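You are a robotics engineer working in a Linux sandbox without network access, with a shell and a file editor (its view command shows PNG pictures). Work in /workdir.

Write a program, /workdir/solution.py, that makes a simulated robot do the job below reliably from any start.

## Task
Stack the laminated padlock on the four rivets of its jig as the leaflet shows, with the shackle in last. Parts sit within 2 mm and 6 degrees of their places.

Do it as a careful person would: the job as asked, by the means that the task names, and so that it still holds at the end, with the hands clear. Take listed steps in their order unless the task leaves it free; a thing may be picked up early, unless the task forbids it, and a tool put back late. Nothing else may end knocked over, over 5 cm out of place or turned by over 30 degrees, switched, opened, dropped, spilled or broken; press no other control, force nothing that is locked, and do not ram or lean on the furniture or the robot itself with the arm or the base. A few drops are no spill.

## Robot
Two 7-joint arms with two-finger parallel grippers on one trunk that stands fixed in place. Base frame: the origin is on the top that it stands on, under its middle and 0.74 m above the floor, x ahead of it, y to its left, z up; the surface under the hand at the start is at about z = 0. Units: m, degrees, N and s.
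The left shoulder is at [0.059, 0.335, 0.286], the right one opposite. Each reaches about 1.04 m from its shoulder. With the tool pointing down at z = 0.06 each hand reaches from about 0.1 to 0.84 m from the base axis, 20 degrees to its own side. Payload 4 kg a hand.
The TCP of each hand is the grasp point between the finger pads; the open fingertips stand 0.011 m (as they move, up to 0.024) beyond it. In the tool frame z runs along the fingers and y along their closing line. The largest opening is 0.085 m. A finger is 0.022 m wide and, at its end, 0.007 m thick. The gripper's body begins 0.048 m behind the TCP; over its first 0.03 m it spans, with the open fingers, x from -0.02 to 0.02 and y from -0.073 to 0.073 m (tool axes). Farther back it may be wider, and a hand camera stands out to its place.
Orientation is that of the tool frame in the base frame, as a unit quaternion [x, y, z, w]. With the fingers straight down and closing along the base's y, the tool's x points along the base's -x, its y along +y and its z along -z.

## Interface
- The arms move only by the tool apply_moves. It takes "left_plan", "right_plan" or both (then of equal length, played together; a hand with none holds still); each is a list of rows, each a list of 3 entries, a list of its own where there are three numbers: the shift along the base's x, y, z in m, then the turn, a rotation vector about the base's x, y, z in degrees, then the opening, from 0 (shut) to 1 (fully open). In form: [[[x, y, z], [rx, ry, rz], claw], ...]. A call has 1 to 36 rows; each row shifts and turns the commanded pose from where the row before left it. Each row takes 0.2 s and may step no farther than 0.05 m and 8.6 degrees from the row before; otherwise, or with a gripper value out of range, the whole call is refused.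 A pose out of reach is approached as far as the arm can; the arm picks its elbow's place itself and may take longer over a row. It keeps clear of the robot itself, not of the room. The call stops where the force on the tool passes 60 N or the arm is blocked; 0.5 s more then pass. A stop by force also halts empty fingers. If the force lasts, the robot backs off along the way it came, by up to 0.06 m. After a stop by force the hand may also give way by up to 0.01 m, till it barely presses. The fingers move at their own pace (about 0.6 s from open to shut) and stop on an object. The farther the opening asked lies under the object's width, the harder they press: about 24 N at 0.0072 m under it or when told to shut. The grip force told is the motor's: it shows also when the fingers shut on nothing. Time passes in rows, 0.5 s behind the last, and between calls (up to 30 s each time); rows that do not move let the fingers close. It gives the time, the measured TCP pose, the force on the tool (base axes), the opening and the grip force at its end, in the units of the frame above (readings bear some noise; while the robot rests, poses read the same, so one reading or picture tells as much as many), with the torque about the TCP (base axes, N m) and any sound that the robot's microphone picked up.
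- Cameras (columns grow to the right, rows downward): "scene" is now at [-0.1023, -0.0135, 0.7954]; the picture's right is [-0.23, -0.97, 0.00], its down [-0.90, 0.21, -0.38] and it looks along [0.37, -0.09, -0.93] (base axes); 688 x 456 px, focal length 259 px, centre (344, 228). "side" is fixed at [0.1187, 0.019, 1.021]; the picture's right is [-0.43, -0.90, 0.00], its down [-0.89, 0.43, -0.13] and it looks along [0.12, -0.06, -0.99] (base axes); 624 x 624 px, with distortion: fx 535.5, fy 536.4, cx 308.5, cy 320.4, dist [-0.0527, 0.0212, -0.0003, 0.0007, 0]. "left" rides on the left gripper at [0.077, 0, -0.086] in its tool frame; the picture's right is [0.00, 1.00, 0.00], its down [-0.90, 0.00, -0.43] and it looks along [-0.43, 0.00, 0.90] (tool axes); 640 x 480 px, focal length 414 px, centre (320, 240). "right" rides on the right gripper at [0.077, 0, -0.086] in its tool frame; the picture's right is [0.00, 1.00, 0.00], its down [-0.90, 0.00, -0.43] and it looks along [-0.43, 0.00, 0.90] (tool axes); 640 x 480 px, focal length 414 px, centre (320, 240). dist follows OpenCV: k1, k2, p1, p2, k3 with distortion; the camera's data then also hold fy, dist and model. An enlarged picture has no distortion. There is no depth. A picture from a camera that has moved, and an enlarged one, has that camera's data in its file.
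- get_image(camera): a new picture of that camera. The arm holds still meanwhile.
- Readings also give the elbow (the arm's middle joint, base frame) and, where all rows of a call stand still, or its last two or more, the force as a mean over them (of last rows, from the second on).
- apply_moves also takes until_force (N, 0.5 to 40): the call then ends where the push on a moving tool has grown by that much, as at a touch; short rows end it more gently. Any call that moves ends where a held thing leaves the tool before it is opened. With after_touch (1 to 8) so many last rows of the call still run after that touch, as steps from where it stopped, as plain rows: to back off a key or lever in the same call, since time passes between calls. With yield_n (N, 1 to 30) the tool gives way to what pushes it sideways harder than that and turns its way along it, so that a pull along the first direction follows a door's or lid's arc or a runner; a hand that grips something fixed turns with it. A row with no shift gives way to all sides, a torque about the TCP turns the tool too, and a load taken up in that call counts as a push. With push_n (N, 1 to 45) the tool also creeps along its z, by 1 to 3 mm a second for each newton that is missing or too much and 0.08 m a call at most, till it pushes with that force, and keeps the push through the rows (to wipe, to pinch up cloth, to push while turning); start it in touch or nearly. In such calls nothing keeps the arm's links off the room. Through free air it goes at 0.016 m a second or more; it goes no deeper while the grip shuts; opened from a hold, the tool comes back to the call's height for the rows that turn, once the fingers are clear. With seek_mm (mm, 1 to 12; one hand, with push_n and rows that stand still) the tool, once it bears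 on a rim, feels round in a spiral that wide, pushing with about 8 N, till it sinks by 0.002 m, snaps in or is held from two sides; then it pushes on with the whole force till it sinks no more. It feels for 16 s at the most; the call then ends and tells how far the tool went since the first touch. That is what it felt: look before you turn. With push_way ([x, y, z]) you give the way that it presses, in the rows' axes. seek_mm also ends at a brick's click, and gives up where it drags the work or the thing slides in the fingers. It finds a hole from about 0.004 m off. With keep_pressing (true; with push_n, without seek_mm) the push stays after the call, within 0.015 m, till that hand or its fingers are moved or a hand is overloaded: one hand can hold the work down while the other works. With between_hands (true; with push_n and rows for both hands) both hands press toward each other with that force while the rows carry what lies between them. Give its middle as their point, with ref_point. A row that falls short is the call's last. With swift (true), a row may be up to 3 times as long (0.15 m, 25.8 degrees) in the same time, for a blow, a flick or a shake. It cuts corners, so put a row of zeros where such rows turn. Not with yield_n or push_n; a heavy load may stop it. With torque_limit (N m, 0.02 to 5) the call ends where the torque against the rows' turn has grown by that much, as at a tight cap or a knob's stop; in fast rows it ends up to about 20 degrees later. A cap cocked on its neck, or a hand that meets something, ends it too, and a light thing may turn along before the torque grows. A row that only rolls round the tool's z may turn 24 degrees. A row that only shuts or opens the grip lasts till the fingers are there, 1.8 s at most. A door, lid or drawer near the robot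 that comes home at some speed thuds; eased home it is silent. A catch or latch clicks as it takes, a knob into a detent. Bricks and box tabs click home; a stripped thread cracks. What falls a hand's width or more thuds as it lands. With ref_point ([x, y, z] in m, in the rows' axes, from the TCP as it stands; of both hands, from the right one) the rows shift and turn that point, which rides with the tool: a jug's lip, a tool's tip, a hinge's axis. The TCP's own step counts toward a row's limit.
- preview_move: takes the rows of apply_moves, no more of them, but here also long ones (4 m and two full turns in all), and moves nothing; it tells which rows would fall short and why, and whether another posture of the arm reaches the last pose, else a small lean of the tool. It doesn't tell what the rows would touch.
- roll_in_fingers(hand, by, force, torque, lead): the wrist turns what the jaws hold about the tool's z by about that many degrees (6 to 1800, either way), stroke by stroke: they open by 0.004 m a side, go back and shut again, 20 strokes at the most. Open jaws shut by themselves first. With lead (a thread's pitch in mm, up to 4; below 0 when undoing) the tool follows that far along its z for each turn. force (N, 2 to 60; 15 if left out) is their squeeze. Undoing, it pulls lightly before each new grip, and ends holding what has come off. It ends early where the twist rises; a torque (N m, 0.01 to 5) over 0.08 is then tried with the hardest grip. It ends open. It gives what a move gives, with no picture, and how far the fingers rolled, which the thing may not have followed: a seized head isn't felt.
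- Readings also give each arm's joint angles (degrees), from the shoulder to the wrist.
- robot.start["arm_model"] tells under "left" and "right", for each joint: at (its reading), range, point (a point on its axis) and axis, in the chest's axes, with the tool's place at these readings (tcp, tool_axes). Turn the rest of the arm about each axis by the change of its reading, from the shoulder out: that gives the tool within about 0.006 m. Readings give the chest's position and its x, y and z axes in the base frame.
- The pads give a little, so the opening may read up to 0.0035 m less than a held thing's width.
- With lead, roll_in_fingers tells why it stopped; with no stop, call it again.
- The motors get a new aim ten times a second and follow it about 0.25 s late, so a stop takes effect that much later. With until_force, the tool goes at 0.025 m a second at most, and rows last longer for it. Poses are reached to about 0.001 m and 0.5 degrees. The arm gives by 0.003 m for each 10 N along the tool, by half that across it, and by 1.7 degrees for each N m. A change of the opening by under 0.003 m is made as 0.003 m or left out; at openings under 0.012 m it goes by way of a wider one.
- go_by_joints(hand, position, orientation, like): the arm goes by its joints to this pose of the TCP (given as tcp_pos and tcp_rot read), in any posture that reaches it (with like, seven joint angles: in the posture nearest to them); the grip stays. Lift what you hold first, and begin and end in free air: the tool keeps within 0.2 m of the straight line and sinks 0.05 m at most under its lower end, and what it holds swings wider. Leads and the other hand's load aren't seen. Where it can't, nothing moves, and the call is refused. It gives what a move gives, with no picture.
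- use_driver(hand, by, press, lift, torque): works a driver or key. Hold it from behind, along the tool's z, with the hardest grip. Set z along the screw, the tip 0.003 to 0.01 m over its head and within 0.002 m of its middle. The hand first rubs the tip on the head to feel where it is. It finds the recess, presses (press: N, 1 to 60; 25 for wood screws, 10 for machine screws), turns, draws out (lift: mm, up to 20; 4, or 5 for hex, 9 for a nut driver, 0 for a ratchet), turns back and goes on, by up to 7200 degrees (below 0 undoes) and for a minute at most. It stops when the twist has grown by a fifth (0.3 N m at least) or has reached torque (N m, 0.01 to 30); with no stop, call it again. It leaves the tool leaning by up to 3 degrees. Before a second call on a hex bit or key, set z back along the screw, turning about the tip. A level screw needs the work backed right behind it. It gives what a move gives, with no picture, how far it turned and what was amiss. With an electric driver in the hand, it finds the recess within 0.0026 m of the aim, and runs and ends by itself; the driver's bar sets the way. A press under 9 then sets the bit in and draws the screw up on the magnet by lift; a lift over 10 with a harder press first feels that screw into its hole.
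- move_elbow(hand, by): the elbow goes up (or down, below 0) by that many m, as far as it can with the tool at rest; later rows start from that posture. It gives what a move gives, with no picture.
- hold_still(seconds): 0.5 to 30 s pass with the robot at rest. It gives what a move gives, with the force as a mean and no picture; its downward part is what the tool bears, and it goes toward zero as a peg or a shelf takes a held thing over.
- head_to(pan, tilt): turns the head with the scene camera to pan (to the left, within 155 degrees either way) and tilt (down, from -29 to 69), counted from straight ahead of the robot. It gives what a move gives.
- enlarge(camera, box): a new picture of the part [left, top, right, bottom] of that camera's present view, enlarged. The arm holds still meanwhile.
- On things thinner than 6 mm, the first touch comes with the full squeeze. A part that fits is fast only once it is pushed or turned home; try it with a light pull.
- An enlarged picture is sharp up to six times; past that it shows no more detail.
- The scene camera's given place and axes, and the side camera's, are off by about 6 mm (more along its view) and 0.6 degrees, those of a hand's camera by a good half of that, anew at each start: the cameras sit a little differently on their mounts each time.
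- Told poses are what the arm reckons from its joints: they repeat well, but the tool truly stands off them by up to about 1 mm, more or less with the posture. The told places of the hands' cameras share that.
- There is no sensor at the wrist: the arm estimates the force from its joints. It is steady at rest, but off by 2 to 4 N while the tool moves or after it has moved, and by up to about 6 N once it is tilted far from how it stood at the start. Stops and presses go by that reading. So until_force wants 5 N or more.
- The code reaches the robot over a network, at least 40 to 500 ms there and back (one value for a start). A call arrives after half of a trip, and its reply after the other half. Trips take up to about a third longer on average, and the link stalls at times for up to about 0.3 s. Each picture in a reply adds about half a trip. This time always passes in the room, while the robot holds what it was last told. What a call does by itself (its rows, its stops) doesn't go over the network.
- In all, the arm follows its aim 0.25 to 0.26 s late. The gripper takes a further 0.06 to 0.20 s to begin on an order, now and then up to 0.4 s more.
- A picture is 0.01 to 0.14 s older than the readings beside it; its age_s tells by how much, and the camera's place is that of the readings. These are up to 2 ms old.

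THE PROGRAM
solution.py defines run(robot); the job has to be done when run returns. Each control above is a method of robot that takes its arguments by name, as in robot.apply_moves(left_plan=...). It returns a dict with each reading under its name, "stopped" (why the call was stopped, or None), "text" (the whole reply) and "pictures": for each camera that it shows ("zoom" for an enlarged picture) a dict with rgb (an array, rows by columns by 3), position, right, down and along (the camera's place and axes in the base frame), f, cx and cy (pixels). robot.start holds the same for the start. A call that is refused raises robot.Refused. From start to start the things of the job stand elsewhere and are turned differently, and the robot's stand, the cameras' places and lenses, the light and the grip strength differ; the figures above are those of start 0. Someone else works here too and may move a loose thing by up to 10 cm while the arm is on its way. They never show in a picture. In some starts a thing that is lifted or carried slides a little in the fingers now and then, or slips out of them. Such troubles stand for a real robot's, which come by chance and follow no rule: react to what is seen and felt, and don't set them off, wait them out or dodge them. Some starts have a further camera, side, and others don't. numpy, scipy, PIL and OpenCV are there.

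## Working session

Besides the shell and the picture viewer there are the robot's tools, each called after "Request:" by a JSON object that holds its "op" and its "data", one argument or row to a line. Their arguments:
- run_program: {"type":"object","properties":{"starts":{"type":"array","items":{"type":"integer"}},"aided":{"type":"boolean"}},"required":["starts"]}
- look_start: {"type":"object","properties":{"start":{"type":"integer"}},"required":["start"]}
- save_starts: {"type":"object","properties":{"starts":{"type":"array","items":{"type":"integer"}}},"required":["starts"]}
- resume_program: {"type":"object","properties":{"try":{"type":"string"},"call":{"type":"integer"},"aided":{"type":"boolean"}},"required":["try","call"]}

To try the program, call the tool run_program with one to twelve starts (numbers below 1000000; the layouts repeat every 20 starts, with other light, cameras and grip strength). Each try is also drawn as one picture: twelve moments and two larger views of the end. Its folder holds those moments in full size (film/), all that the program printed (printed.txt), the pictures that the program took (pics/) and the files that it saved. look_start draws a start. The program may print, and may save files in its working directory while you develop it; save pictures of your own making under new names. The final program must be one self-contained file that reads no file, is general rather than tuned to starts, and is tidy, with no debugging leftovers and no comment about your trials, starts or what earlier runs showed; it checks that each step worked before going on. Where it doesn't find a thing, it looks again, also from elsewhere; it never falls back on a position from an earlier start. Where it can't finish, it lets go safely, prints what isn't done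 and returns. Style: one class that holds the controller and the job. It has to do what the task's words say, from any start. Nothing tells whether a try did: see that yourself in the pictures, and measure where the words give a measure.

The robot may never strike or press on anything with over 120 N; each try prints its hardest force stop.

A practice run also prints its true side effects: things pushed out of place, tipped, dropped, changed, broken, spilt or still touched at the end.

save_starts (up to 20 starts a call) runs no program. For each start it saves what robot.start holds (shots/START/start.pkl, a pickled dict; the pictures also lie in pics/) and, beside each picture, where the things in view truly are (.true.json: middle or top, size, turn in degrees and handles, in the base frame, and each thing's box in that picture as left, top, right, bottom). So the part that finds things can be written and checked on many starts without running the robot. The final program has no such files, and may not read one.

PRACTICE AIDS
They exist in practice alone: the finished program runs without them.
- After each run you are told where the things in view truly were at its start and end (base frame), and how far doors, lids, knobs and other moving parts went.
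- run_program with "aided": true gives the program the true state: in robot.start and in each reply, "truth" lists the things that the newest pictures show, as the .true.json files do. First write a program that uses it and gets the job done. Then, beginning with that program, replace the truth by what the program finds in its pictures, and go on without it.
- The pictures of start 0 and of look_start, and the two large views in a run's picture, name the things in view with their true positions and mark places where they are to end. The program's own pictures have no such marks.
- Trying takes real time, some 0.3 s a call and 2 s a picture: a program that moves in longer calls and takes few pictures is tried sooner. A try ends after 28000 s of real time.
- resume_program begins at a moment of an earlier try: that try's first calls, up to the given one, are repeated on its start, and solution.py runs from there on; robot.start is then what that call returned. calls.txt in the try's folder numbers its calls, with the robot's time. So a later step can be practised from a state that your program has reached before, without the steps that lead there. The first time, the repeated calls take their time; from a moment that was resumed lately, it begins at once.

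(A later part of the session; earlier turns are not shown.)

```bash
cd /workdir && for s in 511 512 513 514 515 516 517 518 519 525; do echo "== $s"; python3 - <<E
import re
m={'apply_moves':'m','enlarge':'z','get_image':'I','preview_move':'P','go_by_joints':'G','hold_still':'h','head_to':'H','move_elbow':'e'}
out=''
for l in open('runs/049_start$s/calls.txt'):
    p=l.split()
    out+=m.get(p[3],'?')
for i in range(0,len(out),100): print(i,out[i:i+100])
E
done; ls runs/049_start515; ls runs/049_start515/pics | wc -l; grep -n "def " src/main.py
```

```text
== 511
0 mmGGmIzzzzzzzzzzzzzzmIzzzzzzmmIzzzmImPmmzmmmmzmmmzmmmzPmzmmmmzmmmzmPmmzmmmmzmmmzPmmzmmmmzmmmzPmmzmmm
100 mzmmmzPmmzmmmmzmmmzPmmzmmmmzmmmzPmmzmmmmzmmmzmPmmzmmmmzmmmzPmmzmmmmzmmmzmzmmmzPmmzmmmmzmmmzmPmmzmmmm
200 zmmmzPmmzmmmmzmmmzmPmmzmmmmzmzmmmzm
== 512
0 mmGGmIzzzzzzzzzzmIzzzzzmmIzzzmImPmmzmmmmzmmmzmPmmzmmmmzmmmzPmmzmmmmzmmmzPPmmzmmmmzmmmzPPmmzmmmmzmmmz
100 PPPmmzmmmmzmmmzPmmzmmmmzmmmzPmmzmmmmzmmmzmPmmzmmmmzmmmzPmmzmmmmzmmmzPmmzmmmmzmmmzemPmmzmmmmzmmmzPmmz
200 mmmmzmmmzmPmemzmmmmzmmmzm
== 513
0 mmGGmIzzzzzzzzzzzzzmIzzzzzmmIzzzmImPmmzmmmmzmmmzmPmmzmmmmzmmmzPPmmzmmmmzmmmzPPmmzmmmmzmmmzmmmzPPmmzm
100 mmmzmmmzPPPmmzmmmmzmmmzPmmzmmmmzmzmmmzPmmzmmmmzmmmzmPmmzmmmmzmzmmmzPmmzmmmmzmmmzmzmmmzPmemzmmmmzmmmz
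200 mPmmzmmmmzmmmzPmmzmmmmzmmmzPmmzmmmmzmmmzm
== 514
0 mmGGmIzzzzzzzzzzmIzzzzzzzmmIzzmImPmmzmmmmzmmmzPmzmmmmzmmmzmPmmzmmmmzmmmzPmmzmmmmzmmmzPmmzmmmmzmmmzPm
100 mzmmmmzmmmzPmmzmmmmzmmmzPmmzmmmemzmmmzmPmmzmmmmzmmmzPmmzmmmemzmmmmzmPmmzmmmmzmmmzPmmzmmmmzmmmzPmmzmm
200 mmmzmmmzPmmzmmmmzmmmzm
== 515
0 mmGGmIzzzzzzzzzzzzzzmIzzzzzmmIzzzmImPmmzmmmmzmzmmmzPmzmmmmzmmmzPmmzmmmmzmmmzmPmmzmmmmzmmmzPmmzmmmmzm
100 mmzPmmzmmmmmmIzPmemzmmmmzmzmmmzmmIemImImImIzPmemzmmmemzmmmzPmmzmmmmzmmmzPmmzmmmmmmIzemPmmzmmmmmIzPmm
200 zmmmmmIzPmmzmmmmmmmIzPmmzmmmmmIzPmemzmmmmmmmIzPmmzmmmmmIzPmmzmmmmmmmIzPmmzmmmmmmmIzPmmzmmmmmIzPmmzmm
300 mmmIzPmmzmmmmmmmIzPmmzmmmmmIzPmmzmmmmmmmmmPPPPPPPPPPPPPPmzmmmmmmmPPPPPPPPPPPPPemzmmmmmmmPmzmmmmmmmPm
400 emzmmmmzmmmzPmmzmmmmzmmmzPmmzmmmmzmmmzPmmzmmmmzmmmzmPmmzmmmmzmmmzPmmzmmmmzmmmzm
== 516
0 mmGGmIzzzzzzzzzzzzzmIzzzzzzmmIzzzmImPmmzmmmmzmmmzPmzmmmmzmmmzmPmmzmmmmzmmmzPmmzmmmmzmmmzPmmzmmmmzmmm
100 zPmmzmmmmzmmmzPmmzmmmmzmzmzmzmmmmzPmmzmmmemzmmmzmPmmzmmmmzmmmzPmmzmmmmzmmmzmPmmzmmmmzmmmzPmmzmmmmzmm
200 mzPmmzmmmmzmmmzmPmmzmmmmzmmmzm
== 517
0 mmGGmIzzzzzzzzzzzzzzzzmIzzzzzmmIzzmImPmmzmmmmzmmmzPmzmmmmzmmmmzPmmzmmmmzmmmzPmmzmmmmzmmmmzPmmzmmmmzm
100 mmzmPmmzmmmmzmmmzPmmzmmmmzmmmzPmmzmmmmzmmmzmPmmzmmmmzmmmzPmmzmmmmzmmmmzPmmzmmmmzmmmzPmmzmmmmzmmmzmPm
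200 mzmmmmzmmmzPmmzmmmmzmmmzm
== 518
0 mmGGmIzzzzzzzzzzzzzzmIzzzzzzzmmIzzzzzmImPmmzmmmmmzmzmmmzmmmzmmmzmmmzmmmzmmmzmmmzPmzmmmmmzmmmzPmmzmmm
100 mmzmmmzmmmzmmmzPmmzmmmmzmmmzmmmzmmmzPmmzmmmmzmmmzmPmmzmmmmzmmmzPmmzmmmmzmmmzPmmzmmmmzmmmzmPmmzmmmmzm
200 mmzmmmmmzPmmzmmmmmzmmmzmPmmzmmmmzmmmzmzmmmzPmmzmmmmzmmmzPmmzmmmmzmmmzPmmzmmmmzmmmzm
== 519
0 mmGGmIzzzzzzzzzzzmIzzzzmmIzzzzmImPmmzmmmmzmmmzmPmmzmmmmzmmmzPmmzmmmmzmmmzPmmzmmmmmmIzPmemzmmmmzmmmzP
100 mmzmmmmzmmmzPmmzmmmmzmmmzmmmzmPmmzmmmmmmmPPPPPPPPPPPPPPPPPPPPPPPPPPPemzmmmemmmmPmzmmmmmmmPmzmmmmmmmm
200 mPmzmmmmzmmmzPmemzmmmmmIzPmemzmmmmzmmmzPmmzmmmmzmmmzPmmzmmmemzmmmzmmmzmPmemzmmmmzmzmmmzPmmzmmmmzmmmz
300 PmmzmmmmzmmmzPmmzmmmmzmmmzm
== 525
0 mmGGmIzzzzzzzzzzzzzzzzzzmIzzzzzzmmIzzzzzmImPmmzmmmmzmmmzPmzmmmmzmmmzPmmzmmmmzmmmzPmmzmmmmzmmmzPmmzmm
100 mmzmmmzmPmmzmmmmzmmmzPmmzmmmmzmmmzPmemzmmmmzmmmzmPmmzmmmmzmmmzmmmzPmmzmmmmzmmmzmPmmzmmmmzmmmzPmmzmmm
200 mzmmmzPmmzmmmmzmmmzPmmzmmmmzmmmzm
calls.txt
film
film.png
pics
printed.txt
solution.py
252
24:def shift(x=0., y=0., z=0.):
30:def turn(axes, angles):
36:def carry(pose, points):
40:def gap(to, start):
46:def nudge(pose, step):
53:def unit(vectors):
68:def rod(x, y, radius, bottom, top, chamfers=(0, 0)):
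72:def plan_distance(prism, points):
78:def corner_distance(a, b):
82:def distance(shape, points):
100:def outline(prism, step):
117:def bow_line(bow, step):
125:def skin(shape, step=4.):
140:def rim_edges(prism, side, eye, step):
154:def flank_edges(prism, eye, step):
170:def edges(shape, eye, step=EDGE_STEP):
189:def hidden(points, eye, shape, margin, reach):
204:def plate(*holes, size=(32, 17, 4.7), thickness=4, chamfer=.45):
236:def raised(shape, z):
240:def stack(count):
256:def layer_pinches(length, width, z, depth):
277:def spun(rests, yaws=(0, -5, 5)):
321:def tip(opening):
326:def fingers(opening):
335:def gripper_body(opening):
341:def pad_edges(opening):
365:    def __init__(self, robot):
387:    def run(self):
402:    def set_out(self):
411:    def advance(self):
432:    def pick(self, plan):
462:    def insert(self, plan, gripped):
483:    def line_up(self, plan, gripped, on_jig):
496:    def lower(self, plan, seated):
513:    def confirm(self, hand, least=.35):
532:    def judge_layer(self, least, picture, hand, kind, seat):
547:    def judge_insert(self, picture, hand, kind, seat):
560:    def tamp(self, hand, kind, seat):
576:    def set_down(self, plan, held, pose):
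591:    def put_back(self):
597:    def way_in(self):
603:    def left_over(pose, grip, floor):
607:    def stack_top(self):
612:    def choose(self, kind):
623:    def covered(self, part):
627:    def onward(self, part, spots):
636:    def detours(self, part, spots):
646:    def free_spots(self):
659:    def plans(self, part, goals, final):
683:    def uncrowded(self, plans, count, but=None):
703:    def first_in_reach(self, plans):
710:    def grasp(self, part, grip):
732:    def hover(grasp):
736:    def wide(grip):
740:    def lowest(part):
744:    def middle(part):
748:    def resting(self, part, spot, level):
752:    def least_room(self):
756:    def crowding(self, poses, opening, but):
767:    def clearance(self, pose, opening, but=None):
777:    def headroom(self, pose, opening):
788:    def in_reach(self, plan):
801:    def read(self, reply):
810:    def rows(self, hand, poses, steps, swing=8.):
820:    def move(self, hand, poses, steps=45., touch=None):
834:    def feel(self, hand, poses, steps):
844:    def set_jaws(self, hand, opening):
854:    def squeeze(self, hand, opening):
858:    def holds(self, hand, grip):
861:    def let_go(self, hand, opening):
867:    def posture(hand, pose):
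882:    def strain(self, hand, pose):
891:    def polar(hand, pose):
900:    def from_polar(hand, polar):
906:    def route(self, hand, start, end):
923:    def travel(self, hand, pose, step=45.):
933:    def rise(self, hand):
936:    def unwind(self, hand):
942:    def straighten(self, hand, pose):
954:    def change_to(self, hand):
965:    def wanted(self):
968:    def missing(self):
971:    def forget(self, near):
974:    def search(self, kind, spare, near=None):
993:    def search_jig(self, hand, kind, yaw, near):
1005:    def rummage(self, hand, kind, points, reach):
1021:    def may_lie(self, part):
1034:    def view(self, hand, x, y, height=450., liked=(0, 0)):
1047:    def go_to_view(self, hand, *place):
1055:    def scan_from(self, hand, x, y, height, sought=None):
1059:    def scan(self, hand, sought=None):
1084:    def known(self):
1087:    def candidates(self, picture, look, mask, own):
1107:    def colours(rgb, valid):
1120:    def cover(self, picture, clouds, grow):
1128:    def from_above(self, picture, mask, height):
1133:    def find_leaflet(self, picture, white):
1151:    def spots(self, picture, mask, look):
1174:    def identify(self, hand, look, guesses):
1189:    def inspect(self, hand, part):
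1199:    def recognise(self, picture, kinds, guesses, screens):
1231:    def settle(self, picture, kind, shape, fits, tilt, screens):
1244:    def borne(self, part):
1252:    def squared(self, part):
1259:    def likeness(self, picture, part):
1271:    def mount(self, hand):
1274:    def calibrate(self, hand, picture):
1281:    def measure(self, plan, held):
1303:    def track_jig(self, picture, hand, part):
1311:    def place_jig(self, pose):
1316:    def own_fingers(self, hand):
1319:    def jig_screens(self, hand):
1322:    def stack_screen(self):
1326:    def look(self, hand, points=None, margin=0.):
1352:    def project(picture, points):
1357:    def scale(picture, point):
1362:    def visible_edges(picture, shape, pose, screens):
1371:    def edge_pixels(self, picture, pose, points, tangents):
1378:    def mute(self, picture, things):
1389:    def contrast(picture, blur, pixels, across):
1403:    def locate(self, picture, shape, guesses, reach, doubt, screens=()):
1406:    def matches(self, picture, shape, guesses, reach, doubt, screens):
1426:    def best(fits):
1429:    def fit(self, picture, shape, guess, doubt, screens):
1457:    def nearest_edges(self, picture, pixels, across, reach, scale):
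1471:def run(robot):
```

```bash
cd /workdir && sed -n 360,860p src/main.py
```

```text
class PadlockJob:
    """The controller of both arms, and the job that it does with them."""

    def __init__(self, robot):
        self.robot = robot
        self.tool, self.reading, self.opening, self.joints = {}, {}, {}, {}
        self.offsets = {hand: [] for hand in SIDES}  # of a hand's place in pictures from its reading
        self.read(robot.start)
        self.aim = dict(self.tool)
        self.asked = dict.fromkeys(SIDES, FULL_OPENING)
        self.mount_errors = {hand: [] for hand in SIDES}
        self.working = None  # the hand that is out of its parking place
        self.jig = None
        self.block = None
        self.leaflet = None
        self.paper = np.empty((0, 2))  # where the leaflet was seen, cast on the table
        self.bare = np.zeros(GRID.shape[:2], bool)  # where the table was seen to be free
        self.loose = []
        self.carried = None  # the plan whose part is in the fingers
        self.done = 0
        self.setbacks = Counter()  # of the present step
        self.misses = Counter()  # of the pinches that failed where its part now lies

    # ------------------------------------------------------------------ the job

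    def run(self):
        try:
            self.set_out()
            while self.done < len(STEPS):
                self.setbacks['tries'] += 1
                if self.setbacks['tries'] > 20:
                    raise RuntimeError(f'the {STEPS[self.done][0]} did not get to its place')
                self.advance()
            print('The padlock is stacked.')
        except (RuntimeError, ValueError, self.robot.Refused) as trouble:
            print(f'Stopped: {trouble}. Not stacked:', ', '.join(kind for kind, _ in STEPS[self.done:]))
        with suppress(RuntimeError, ValueError, self.robot.Refused):
            self.put_back()
            self.change_to(None)

    def set_out(self):
        """Bring both arms into their working posture, calibrate the cameras and survey."""
        for hand in SIDES:
            self.rise(hand)
        for hand in SIDES:
            self.unwind(hand)
        for hand, (x, y, height) in product(SIDES, LOOKOUTS[:2]):
            self.scan_from(hand, x, y * SIDES[hand], height)

    def advance(self):
        """One try at bringing the next part to its seat, or a move nearer to it."""
        step, (kind, _) = self.done, STEPS[self.done]
        if not self.search(kind, self.wanted()[kind] - 1):
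            raise RuntimeError('the jig was not found' if self.jig is None else f'no {kind} was found')
        if self.done > step:
            return
        unseen, plan = self.missing()[kind], self.choose(kind)
        if plan is None:
            self.setbacks['plans'] += 1
            near = next(self.middle(part) for part in self.loose if part.kind == kind)
            self.forget(near)
        else:
            held = self.pick(plan)
            if held is not None and plan.final:
                self.insert(plan, held)
            elif held is not None and self.set_down(plan, held, plan.goal):
                self.misses.clear()
            near = self.tool[plan.hand][:3, 3]
        self.search(kind, unseen, near)

    def pick(self, plan):
        """Take the part as planned; gives its pose in the tool frame, or None."""
        hand, (kind, expected), grip = plan.hand, plan.part, plan.grip
        self.setbacks[hand, grip] += 1
        self.set_jaws(hand, self.wide(grip))
        if not self.travel(hand, self.hover(self.grasp(plan.part, grip))):
            return None
        self.loose = [part for part in self.loose if part is not plan.part]
        part = self.inspect(hand, plan.part)
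        if part is None:
            return None
        grasp = self.grasp(part, grip)
        steeper = abs(part.pose[2, :3] @ grip.line) - abs(expected[2, :3] @ grip.line)
        if (part.kind != kind or norm(gap(part.pose, expected)[3:]) > 12 or steeper > .1
                or self.clearance(grasp, self.wide(grip)) < self.least_room() - .5):
            self.loose.append(part)
            return None
        short = self.feel(hand, [grasp @ shift(z=-35), grasp @ shift(z=-10), grasp], (8, 5, 2))
        reached = short < (8 if self.misses[grip.point, grip.line] else 5)
        held = inv(self.tool[hand]) @ part.pose
        if reached:
            self.squeeze(hand, grip.width - 10)
        if not (reached and self.holds(hand, grip)):
            self.misses[grip.point, grip.line] += 1
            self.let_go(hand, self.wide(grip))
            return None
        self.carried = plan._replace(part=part)
        self.move(hand, [shift(z=20) @ self.aim[hand]], 8)
        return shift(y=-carry(held, grip.point)[1]) @ held

    def insert(self, plan, gripped):
        """Line the held part up over the rivets, lower it and let go; failing that, take it back."""
        hand, on_jig = plan.hand, inv(self.jig) @ plan.goal
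        rise = shift(z=RIVET_TOP + 8 - on_jig[2, 3])
        if self.holds(hand, plan.grip):
            self.travel(hand, rise @ plan.goal @ inv(gripped), 35)
        for aside in ((0, 0), (0, 0), (-1, 0), (1, 0), (0, 1), (0, -1), (-2, 0), (2, 0)):
            held = self.line_up(plan, gripped, rise @ on_jig)
            if held is None:
                break
            seated = self.jig @ on_jig @ inv(held)
            if self.lower(plan, shift(*seated[:2, :2] @ aside) @ seated):
                self.carried = None
            if not (self.carried and self.holds(hand, plan.grip)):
                self.set_jaws(hand, plan.grip.width + 5)
            self.move(hand, [shift(z=(rise @ seated - self.aim[hand])[2, 3]) @ self.aim[hand]], 10)
            if not self.carried:
                self.confirm(hand)
                return
        self.put_back()

    def line_up(self, plan, gripped, on_jig):
        """Bring the held part to a pose on the jig by sight; gives its pose in the tool, or None."""
        hand = plan.hand
        for _ in range(4):
            held = self.measure(plan, gripped) if self.holds(hand, plan.grip) else None
            if held is None:
                return None
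            there = self.jig @ on_jig @ inv(held)
            if norm(gap(there, self.tool[hand])) < 3:
                break
            self.move(hand, [there], 10)
        return held

    def lower(self, plan, seated):
        """Go down till the part or the fingertips land; tells whether that was low enough."""
        hand, left_over = plan.hand, self.left_over(seated, plan.grip, self.stack_top() + self.jig[2, 3])
        ways = [(RIVET_TOP + 4 - STEPS[self.done][1], 2), (self.way_in() + 2, 4), (left_over - 3, 2)]
        for force in (TOUCH, 2 * TOUCH, 2 * TOUCH):
            before = self.tool[hand][2, 3] - seated[2, 3]
            heights, steps = zip(*[way for way in ways if way[0] < before] or ways[-1:])
            unstopped = self.move(hand, [shift(z=height) @ seated for height in heights], steps, force)
            height = self.tool[hand][2, 3] - seated[2, 3]
            if not self.holds(hand, plan.grip):
                break
            if height < left_over + (2.8 if left_over else 2):
                return True
            if unstopped or (force > TOUCH and before - height < 1.5):
                break
        return False

    def confirm(self, hand, least=.35):
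        """See that the part of this step is down on its seat, and if so count the step as done.

        A layer looks much like the one under it, so at least some share of its edges must show.
        """
        kind, seat = STEPS[self.done]
        cloud = np.vstack([skin(SHAPES[kind]) + (0, 0, seat), skin(stack(self.done)[0] + PINS)])
        judge = partial(self.judge_layer, least) if kind in LAYERS else self.judge_insert
        for last in (False, True):
            there, down = judge(self.look(hand, carry(self.jig, cloud), 6), hand, kind, seat)
            if down or last or not there:
                break
            self.tamp(hand, kind, seat)
        if down:
            self.done += 1
            self.setbacks.clear()
            self.misses.clear()
        return down

    def judge_layer(self, least, picture, hand, kind, seat):
        """Whether a layer is on the rivets, and whether it is down; then it also places the jig."""
        goal = self.jig @ shift(z=seat)
        guesses = [shift(z=z) @ goal for z in (0, 2, -2, 4, -4, 7)]
        _, score, pose = self.locate(picture, SHAPES[kind], guesses, 1.6, (1, 1, 4, 3, 3, 3),
                                     self.jig_screens(hand))
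        # A picture tells less about the distance along its line of sight than across it.
        sight, error = unit(goal[:3, 3] - picture.pose[:3, 3]), gap(pose, goal)
        along, across = abs(error[:3] @ sight), norm(np.cross(error[:3], sight))
        down = (score > least and along < (2.3 if kind in PLATES else 6)
                and across < 2 and norm(error[3:]) < 6)
        if down:
            self.place_jig(pose @ shift(z=-seat))
        return score > max(least, .5) and norm(error[:2]) < 3 and error[2] > 0, down

    def judge_insert(self, picture, hand, kind, seat):
        """Whether a part that the stack guides is in its opening, and whether it is down."""
        self.track_jig(picture, hand, Part(kind, self.jig @ shift(z=seat)))
        goal = self.jig @ shift(z=seat)
        guesses = [shift(z=z) @ goal for z in range(0, 14, 2)]
        if kind == 'shackle':  # it can also jam aslant
            guesses += [goal @ shift(z=6) @ turn('x', lean) @ shift(z=-6) for lean in (-6, -4, 4, 6)]
        _, score, pose = self.best([self.fit(picture, SHAPES[kind], guess, (.4, .4, 1, 1, 1, 3),
                                             self.jig_screens(hand)) for guess in guesses])
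        error = gap(pose, goal)
        down = error[2] < (4.5 if kind == 'core' else 2.8) and (kind != 'shackle' or norm(error[3:5]) < 3)
        return score > .5, score > .55 and down

    def tamp(self, hand, kind, seat):
        """Press a proud part down with the shut fingertips; the shackle is pinched upright for it."""
        pinched = kind == 'shackle'
        height = seat + skin(SHAPES[kind])[:, 2].max() + tip(0) - 12 * pinched
        pose = min((self.jig @ shift(z=height) @ turn('z', yaw + 90 * pinched) @ DOWN for yaw in (90, -90)),
                   key=partial(self.strain, hand))
        if self.travel(hand, shift(z=40) @ pose):
            self.set_jaws(hand, 30 * pinched)
            self.move(hand, [shift(z=18) @ pose, shift(z=-2) @ pose], (5, 1.5), 2 * TOUCH)
            if pinched:
                self.squeeze(hand, 0)
                self.move(hand, [shift(z=-5) @ pose], 1.5, 2 * TOUCH)
                self.set_jaws(hand, 30)
            self.move(hand, [shift(z=60) @ pose], 10)
            self.set_jaws(hand, FULL_OPENING)

    def set_down(self, plan, held, pose):
        """Put the held part down away from the jig; tells whether it got there."""
        hand, there = plan.hand, pose @ inv(held)
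        if self.holds(hand, plan.grip):
            self.travel(hand, shift(z=30) @ there, 35)
        arrived = self.holds(hand, plan.grip)
        if arrived:
            self.feel(hand, [shift(z=8) @ there, shift(z=-1.5) @ there], (5, 1.5))
            self.let_go(hand, self.wide(plan.grip))
            self.loose.append(Part(plan.part.kind, pose))
        else:  # it has fallen, maybe on other parts
            self.forget(self.tool[hand][:3, 3])
        self.carried = None
        return arrived

    def put_back(self):
        """Return the part in the fingers, if there is one, to where it was taken from."""
        plan = self.carried
        if plan:
            self.set_down(plan, inv(self.grasp(plan.part, plan.grip)) @ plan.part.pose, plan.part.pose)

    def way_in(self):
        """How far above its seat the part of this step begins to be guided."""
        kind, seat = STEPS[self.done]
        return (RIVET_TOP if kind in LAYERS else max(self.stack_top(), seat + 7)) - seat

    @staticmethod
    def left_over(pose, grip, floor):
        """How far short of a tool pose the fingertips land on a floor."""
        return max(floor - carry(pose, skin(fingers(grip.width)))[:, 2].min(), 0)

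    def stack_top(self):
        return stack(self.done)[1]

    # ----------------------------------------------------------------- planning

    def choose(self, kind):
        """The cheapest plan that brings a part of this kind on, by a detour if need be."""
        parts, spots = [part for part in self.loose if part.kind == kind], self.free_spots()
        in_the_way = [part for part in parts if norm(self.middle(part)[:2] - self.jig[:2, 3]) < 70]
        parts = in_the_way or [part for part in parts if not self.covered(part)] or parts
        direct = self.uncrowded([plan for part in parts for plan in self.onward(part, spots)], 12)
        failed = [plan for plan in direct if self.misses[plan.grip.point, plan.grip.line] > 1]
        fresh = [plan for plan in direct if self.misses[plan.grip.point, plan.grip.line] < 2]
        return (self.first_in_reach(fresh) or self.first_in_reach(self.detours(parts[0], spots))
                or self.first_in_reach(failed))

    def covered(self, part):
        offsets = [self.middle(other) - self.middle(part) for other in self.loose]
        return any(norm(offset[:2]) < 40 and offset[2] > 2 for offset in offsets)

    def onward(self, part, spots):
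        """The ways to take a part to its seat, or to stand it up on a spot if it is lying."""
        seat = self.jig @ shift(z=STEPS[self.done][1])
        plans = list(self.plans(part, [seat, seat @ turn('z', 180)], True))
        if abs(part.pose[2, 2]) < .7 and part.kind != 'shackle':
            standing = [shift(*spot) @ turn('z', yaw) for spot in spots for yaw in range(0, 360, 45)]
            plans += self.plans(part, standing, False)
        return plans

    def detours(self, part, spots):
        """The ways to lay a part on a spot, turned so that there is a way onward from there."""
        plans = []
        for spot, yaw in product(spots, range(0, 360, 45)):
            laid = self.resting(Part(part.kind, turn('z', yaw) @ self.squared(part)), spot, 0)
            for after in self.uncrowded(self.onward(Part(part.kind, laid), [spot]), 2, part)[:1]:
                plans += [plan._replace(cost=plan.cost + after.cost)
                          for plan in self.plans(part, [laid], False)]
        return self.uncrowded(plans, 12)

    def free_spots(self):
        """A few points of the bare table with room round them, near the jig by preference."""
        fenced = np.pad(self.bare, 1).astype(np.uint8)
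        room = GRID_STEP * cv2.distanceTransform(fenced, cv2.DIST_L2, 5)[1:-1, 1:-1]
        for part in self.known():
            room = np.minimum(room, norm(GRID - self.middle(part)[:2], axis=2) - 35)
        merit = np.minimum(room, 60) - norm((GRID - self.jig[:2, 3]) * (1, .4), axis=2) / 20
        spots = []
        while len(spots) < 4 and merit[room > 35].max(initial=-np.inf) > -np.inf:
            spots.append(GRID[room > 35][merit[room > 35].argmax()])
            merit[norm(GRID - spots[-1], axis=2) < 130] = -np.inf
        return spots

    def plans(self, part, goals, final):
        """Yield the ways, with their costs, to take a part to one of some poses."""
        hooks = final and part.kind == 'shackle'  # a finger under the bow could not rise from the stack
        for pinch, side, (tilt, slide) in product(PINCHES[part.kind], (1, -1), STANCES):
            grip, slope = Grip(*pinch, side, tilt, slide), abs(part.pose[2, :3] @ pinch.line)
            if slope > .45 or ((pinch.cost == AWKWARD or slide) and (hooks or self.setbacks['tries'] < 2)):
                continue
            grasp, ends = self.grasp(part, grip), goals
            if final and part.kind == 'core':  # it is round: only the fingers need be square
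                line = np.degrees(np.arctan2(pinch.line[1], pinch.line[0]))
                ends = [goal @ turn('z', angle - line) for goal in goals for angle in (0, 90)]
            for hand in SIDES:
                taking = (max(self.strain(hand, grasp), self.strain(hand, self.hover(grasp)))
                          + 3 * (hand != self.working) + pinch.cost + 30 * slope
                          + abs(tilt) / 5 + abs(slide) / 2
                          + 2 * self.setbacks[hand, grip] + 4 * self.misses[pinch.point, pinch.line])
                for goal in ends if taking < np.inf else ():
                    there = goal @ inv(part.pose) @ grasp
                    lean = np.degrees(np.arccos(np.clip(-there[2, 2], -1, 1)))
                    cost = taking + self.strain(hand, there) + lean / 5 if lean < 60 else np.inf
                    if cost < np.inf:
                        rolls = [self.polar(hand, pose)[3] for pose in (self.aim[hand], grasp, there)]
                        yield Plan(cost + np.abs(np.diff(rolls)).sum() / 120, hand, part, grip, goal, final)

    def uncrowded(self, plans, count, but=None):
        """About so many of the cheapest plans that touch nothing, with crowding in their costs."""
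        clear, taking = [], {}
        for plan in sorted(plans, key=lambda plan: plan.cost):
            if len(clear) >= 3 * count or (len(clear) >= count and plan.cost > clear[0].cost + 8):
                break
            grasp, key = self.grasp(plan.part, plan.grip), (id(plan.part), plan.grip)
            if key not in taking:
                poses = [grasp @ shift(z=-back) for back in (0, 25, 50, 70)]
                taking[key] = self.crowding(poses, self.wide(plan.grip), but or plan.part)
            there = plan.goal @ inv(plan.part.pose) @ grasp
            short = self.left_over(there, plan.grip, self.stack_top() + self.jig[2, 3] if plan.final else 0)
            if taking[key] < np.inf and short < (self.way_in() - 3.5 if plan.final else 10):
                poses = [shift(z=short + z) @ there for z in (0, 25)]
                putting = self.crowding(poses, plan.grip.width + 5, but or plan.part)
                putting += 0 if plan.final else short
                if putting < np.inf:
                    clear.append(plan._replace(cost=plan.cost + max(taking[key], putting)))
        return sorted(clear, key=lambda plan: plan.cost)

    def first_in_reach(self, plans):
        for plan in plans:
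            self.change_to(plan.hand)
            if self.in_reach(plan):
                return plan
        return None

    def grasp(self, part, grip):
        """The tool pose that makes this grip on a part."""
        point, closing = carry(part.pose, grip.point), grip.side * part.pose[:3, :3] @ grip.line
        ahead = unit(np.cross(closing, (0, 0, 1)))
        frame = shift(*point)
        frame[:3, :3] = np.c_[ahead, closing, np.cross(ahead, closing)]
        lowest, lying = self.lowest(part), abs(part.pose[2, 2]) < .7
        floor = LEVELS[1] if abs(lowest - LEVELS[2]) < 3 else lowest
        room = max(point[2] - floor - abs(closing[2]) * (grip.width / 2 + 7), 1)
        depth = min(7 if lying and grip.depth > 0 else grip.depth, room)
        # Set the lowest corner of the pads that deep, with their overlap centred on the point.
        sin, cos = np.sin(np.radians(abs(grip.tilt))), np.cos(np.radians(grip.tilt))
        overlap = np.clip(depth / max(sin * cos, 1e-6), 0, 22 / cos)
        along = (11 * cos + depth * sin / cos - overlap / 2) * np.sign(grip.tilt)
        tips = frame @ shift(along + grip.slide, 0, 11 * sin - depth) @ turn('y', 180 - grip.tilt)
        pose = tips @ shift(z=-tip(grip.width))
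        if lying and pose[:3, 2] @ part.pose[:3, 2] < -.4:  # fit to stand it up: stay above its underside
            beyond = -carry(inv(part.pose) @ pose, skin(fingers(grip.width)))[:, 2].min()
            pose = shift(*part.pose[:3, 2] * max(beyond + .7, 0)) @ pose
        return pose

    @staticmethod
    def hover(grasp):
        return grasp @ shift(z=-70)

    @staticmethod
    def wide(grip):
        return min(grip.width + 11, FULL_OPENING)

    @staticmethod
    def lowest(part):
        return carry(part.pose, skin(SHAPES[part.kind]))[:, 2].min()

    @staticmethod
    def middle(part):
        points = skin(SHAPES[part.kind])
        return carry(part.pose, (points.min(0) + points.max(0)) / 2)

    def resting(self, part, spot, level):
        """A part's pose, shifted so that it rests on a level with its middle over a spot."""
        return shift(*spot - self.middle(part)[:2], level - self.lowest(part)) @ part.pose

    def least_room(self):
        """The least room asked round the fingers; where no plan is found, they may nudge things."""
        return .5 - 1.5 * np.clip(self.setbacks['plans'] - 1, 0, 3)

    def crowding(self, poses, opening, but):
        """A cost for how near some poses take the hand to other things; infinite if it touches."""
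        room, cost = np.inf, 0
        for pose in poses:
            room = min(room, self.clearance(pose, opening, but))
            if room < self.least_room():
                return np.inf
            body = carry(pose, skin(gripper_body(opening), 15.))
            cost = max(cost, 6 * (distance(COLUMNS, body).min() < 5))
        return cost + max(5 - room, 0)

    def clearance(self, pose, opening, but=None):
        """The room between the hand and everything known, less a margin for the large things."""
        over_jig = norm(pose[:2, 3] - self.jig[:2, 3]) < 45
        things = [carry(self.jig, skin(PINS if over_jig else SHAPES['jig'] + self.stack_screen()[0]))]
        things += [carry(part.pose, skin(SHAPES[part.kind])) for part in self.loose if part is not but]
        if self.block is not None:
            things.append(carry(self.block, skin(SHACKLE_BLOCK)))
        room = distance(fingers(opening) + gripper_body(opening), carry(inv(pose), np.vstack(things))).min()
        return min(room, self.headroom(pose, opening))

    def headroom(self, pose, opening):
        """The room left by the table, the leaflet and the bounds of the workplace."""
        body = carry(pose, skin(gripper_body(opening), 15.))
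        room = [body[:, 2].min() - 22, 665 - np.abs(body[:, 1]).max()]
        if self.jig is not None:
            room.append(self.jig[0, 3] + 325 - body[:, 0].max())
        if self.leaflet is not None:
            for points, margin in ((body, 10), (carry(pose, skin(fingers(opening), 15.)), 3)):
                room.append(distance(LEAFLET, carry(inv(self.leaflet), points)).min() - margin)
        return min(room)

    def in_reach(self, plan):
        """Ask the arm whether it can follow a plan from where it stands."""
        hand, grasp = plan.hand, self.grasp(plan.part, plan.grip)
        there = plan.goal @ inv(plan.part.pose) @ grasp
        poses = self.route(hand, self.aim[hand], self.hover(grasp)) + [grasp] + self.route(hand, grasp, there)
        try:
            reply = self.robot.preview_move(**{hand + '_plan': self.rows(hand, poses, 1e4, 90)})
        except self.robot.Refused:
            return False
        return 'every row is in reach' in reply['text']

    # ---------------------------------------------------------- arms and fingers

    def read(self, reply):
        for hand in SIDES:
            self.reading[hand] = np.multiply(reply[hand + '_tcp_pos'], 1000)
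            offset = np.median(self.offsets[hand] or [np.zeros(3)], axis=0)
            self.tool[hand] = shift(*self.reading[hand] + offset)
            self.tool[hand][:3, :3] = Rotation.from_quat(reply[hand + '_tcp_rot']).as_matrix()
            self.opening[hand] = reply[hand + '_opening'] * 1000
            self.joints[hand] = reply[hand + '_joint angles']

    def rows(self, hand, poses, steps, swing=8.):
        rows = []
        for start, end, step in zip([self.aim[hand]] + poses, poses, np.broadcast_to(steps, len(poses))):
            way = gap(end, start)
            count = int(max(norm(way[:3]) / step, norm(way[3:]) / swing)) + 1
            row = [(way[:3] / count / 1000).tolist(), (way[3:] / count).tolist(),
                   float(self.asked[hand] / FULL_OPENING)]
            rows += [row] * count
        return rows

    def move(self, hand, poses, steps=45., touch=None):
        """Go through poses, by at most so many mm a row; tells whether the hand arrived."""
        rows = self.rows(hand, poses, steps)
        options = {'until_force': touch} if touch else {}
        for first in range(0, len(rows), 36):
            reply = self.robot.apply_moves(**{hand + '_plan': rows[first:first + 36]}, **options)
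            self.read(reply)
            if reply['stopped']:
                break
        miss = gap(self.tool[hand], poses[-1])
        arrived = not reply['stopped'] and norm(miss) < 8
        self.aim[hand] = nudge(poses[-1], miss / 2) if arrived else self.tool[hand]
        return arrived

    def feel(self, hand, poses, steps):
        """Go through poses unless something is in the way; gives how far the hand fell short."""
        for _ in range(2):
            self.move(hand, poses, steps, TOUCH)
            short = norm(gap(self.tool[hand], poses[-1])[:3])
            if short < 2:
                break
            poses, steps = poses[-1:], steps[-1:]
        return short

    def set_jaws(self, hand, opening):
        """Bring empty fingers to an opening."""
        for _ in range(3):
            self.asked[hand] = opening
            if abs(self.opening[hand] - opening) < 2:
                return
            self.move(hand, [self.aim[hand]] * 2)
        if abs(self.opening[hand] - opening) > 3.5:
            raise RuntimeError(f'the {hand} fingers do not follow')

    def squeeze(self, hand, opening):
        self.asked[hand] = max(opening, 0)
        self.move(hand, [self.aim[hand]] * 3)

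    def holds(self, hand, grip):
        return abs(self.opening[hand] - grip.width) < 3.5
```

```bash
cd /workdir && ls runs/049_start515/pics | grep png | tr '\n' ' '; cat mont.py; cat mk.sh; cat rp.py | head -60
```

```text
000_left.png 000_right.png 000_scene.png 000_side.png 007_left.png 008_zoom.png 010_zoom.png 011_zoom.png 012_zoom.png 013_zoom.png 014_zoom.png 015_zoom.png 016_zoom.png 017_zoom.png 019_zoom.png 020_zoom.png 021_zoom.png 022_zoom.png 024_zoom.png 027_left.png 028_zoom.png 029_zoom.png 030_zoom.png 031_zoom.png 032_zoom.png 036_right.png 037_zoom.png 038_zoom.png 039_zoom.png 042_right.png 049_zoom.png 055_zoom.png 058_zoom.png 063_zoom.png 067_zoom.png 074_zoom.png 079_zoom.png 084_zoom.png 090_zoom.png 095_zoom.png 102_zoom.png 108_zoom.png 113_zoom.png 117_zoom.png 123_zoom.png 128_zoom.png 132_zoom.png 141_right.png 142_zoom.png 147_zoom.png 153_zoom.png 155_zoom.png 160_zoom.png 163_right.png 166_right.png 169_right.png 171_right.png 173_right.png 174_zoom.png 180_zoom.png 186_zoom.png 191_zoom.png 195_zoom.png 201_zoom.png 205_zoom.png 210_zoom.png 218_right.png 219_zoom.png 226_zoom.png 233_left.png 234_zoom.png 238_zoom.png 245_left.png 246_zoom.png 250_zoom.png 259_left.png 260_zoom.png 265_zoom.png 271_left.png 272_zoom.png 278_zoom.png 286_left.png 287_zoom.png 292_zoom.png 298_left.png 299_zoom.png 304_zoom.png 312_left.png 313_zoom.png 318_zoom.png 326_left.png 327_zoom.png 331_zoom.png 338_left.png 339_zoom.png 343_zoom.png 350_left.png 351_zoom.png 355_zoom.png 363_left.png 364_zoom.png 369_zoom.png 375_left.png 376_zoom.png 380_zoom.png 406_zoom.png 430_zoom.png 440_zoom.png 453_zoom.png 458_zoom.png 462_zoom.png 467_zoom.png 472_zoom.png 476_zoom.png 480_zoom.png 485_zoom.png 489_zoom.png 494_zoom.png 499_zoom.png 503_zoom.png 508_zoom.png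 514_zoom.png 518_zoom.png 522_zoom.png 527_zoom.png 531_zoom.png import cv2,numpy as np,sys
def mont(fs,out,cols=3,w=640,h=480):
    ims=[cv2.resize(cv2.imread(f) if isinstance(f,str) else f,(w,h),interpolation=cv2.INTER_AREA) for f in fs]
    while len(ims)%cols: ims.append(np.zeros((h,w,3),np.uint8))
    cv2.imwrite(out,np.vstack([np.hstack(ims[i:i+cols]) for i in range(0,len(ims),cols)]))
if __name__=='__main__':
    mont(sys.argv[4:],sys.argv[1],int(sys.argv[2]),int(sys.argv[3]),int(sys.argv[3])*3//4)
cd /workdir; cat src/main.py src/dev.py > solution.py; python3 -m py_compile solution.py
"""offline replay helpers"""
import sys,pickle,cv2,numpy as np,importlib
sys.path.insert(0,'/workdir/src')
import main as M
from main import *
np.set_printoptions(precision=2,suppress=True,linewidth=200)
def ps(T): return np.r_[T[:3,3],Rotation.from_matrix(T[:3,:3]).as_euler('ZYX',degrees=True)]
def load(run,n):
    d=pickle.load(open(f'{run}/p{n:03d}.pkl','rb'))
    rgb=cv2.imread(f'{run}/p{n:03d}.png')[:,:,::-1].copy()
    job=PadlockJob.__new__(PadlockJob); job.__dict__.update(d['state'])
    job.loose=[Part(*p) for p in job.loose]; job.paper=np.empty((0,2)); job.carried=None; job.__dict__.setdefault("block",None)
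    job.bare=np.zeros(GRID.shape[:2],bool)
    for k in range(n,0,-1):
        b=pickle.load(open(f'{run}/p{k:03d}.pkl','rb'))['state'].get('bare')
        if b is not None:
            if b.size*8>=job.bare.size>b.size*8-8: job.bare=np.unpackbits(b)[:job.bare.size].reshape(job.bare.shape)>0
            break
    return job,Picture(rgb,d['pose'],d['focal'],d['centre'],{}),d
def unscreen(sc):
    out=[]
    for s,T in sc:
        out.append((tuple(Prism(*p[:8],tuple(Prism(*h) for h in p[8])) if len(p)==9 else Bow(*p) for p in s),T))
    return out
def draw(job,pic,shape,pose,screens=(),img=None,col=(0,255,0)):
    img=pic.rgb[:,:,::-1].copy() if img is None else img
    p,t=job.visible_edges(pic,shape,pose,screens)
    for u in job.project(pic,carry(pose,p)):
        cv2.circle(img,tuple(int(round(v)) for v in u),1,col,-1)
    return img
def show(run,ns,out='/tmp/o.png',cols=3,w=520):
    ims=[]
    for n in ns:
        job,pic,d=load(run,n); img=pic.rgb[:,:,::-1].copy(); best={}
        for c in d['calls']:
            k='plate' if c['kind'] in PLATES else c['kind']
            if k not in best or c['result'][1]>best[k]['result'][1]: best[k]=c
        txt=f'p{n}'
        for i,c in enumerate(best.values()):
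            if c['kind']=='pads': continue
            draw(job,pic._replace(pose=c['cam']),SHAPES[c['kind']],c['result'][0],unscreen(c['screens']),img,[(0,255,0),(255,0,255),(0,255,255)][i%3])
            txt+=f" {c['kind']} {c['result'][1]:.2f}"
        cv2.putText(img,txt,(5,22),0,.7,(255,255,255),4);cv2.putText(img,txt,(5,22),0,.7,(0,0,0),2)
        ims.append(cv2.resize(img,(w,w*3//4),interpolation=cv2.INTER_AREA))
    cols=min(cols,len(ims))
    while len(ims)%cols: ims.append(0*ims[0])
    cv2.imwrite(out,np.vstack([np.hstack(ims[i:i+cols]) for i in range(0,len(ims),cols)]))
if __name__=='__main__':
    show(sys.argv[1],[int(a) for a in sys.argv[2:]])
```

```bash
cd /workdir/runs/049_start515/pics && python3 ../../../mont.py /tmp/m.png 4 400 132_zoom.png 142_zoom.png 147_zoom.png 153_zoom.png 155_zoom.png 160_zoom.png 174_zoom.png 180_zoom.png 210_zoom.png 219_zoom.png 226_zoom.png 234_zoom.png 238_zoom.png 250_zoom.png 265_zoom.png 278_zoom.png 292_zoom.png 304_zoom.png 318_zoom.png 331_zoom.png && python3 ../../../mont.py /tmp/m2.png 4 400 343_zoom.png 355_zoom.png 369_zoom.png 380_zoom.png 406_zoom.png 430_zoom.png 440_zoom.png 453_zoom.png 458_zoom.png 462_zoom.png 375_left.png 363_left.png; cat 238_zoom.json
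```

```text
{"position": [0.251, -0.2067, 0.1803], "right": [-0.373, 0.9278, -0.0041], "down": [0.8352, 0.3377, 0.4341], "along": [0.4041, 0.1585, -0.9009], "f": 1367.5, "cx": 329.9, "cy": 274.6, "age_s": 0.121}
```

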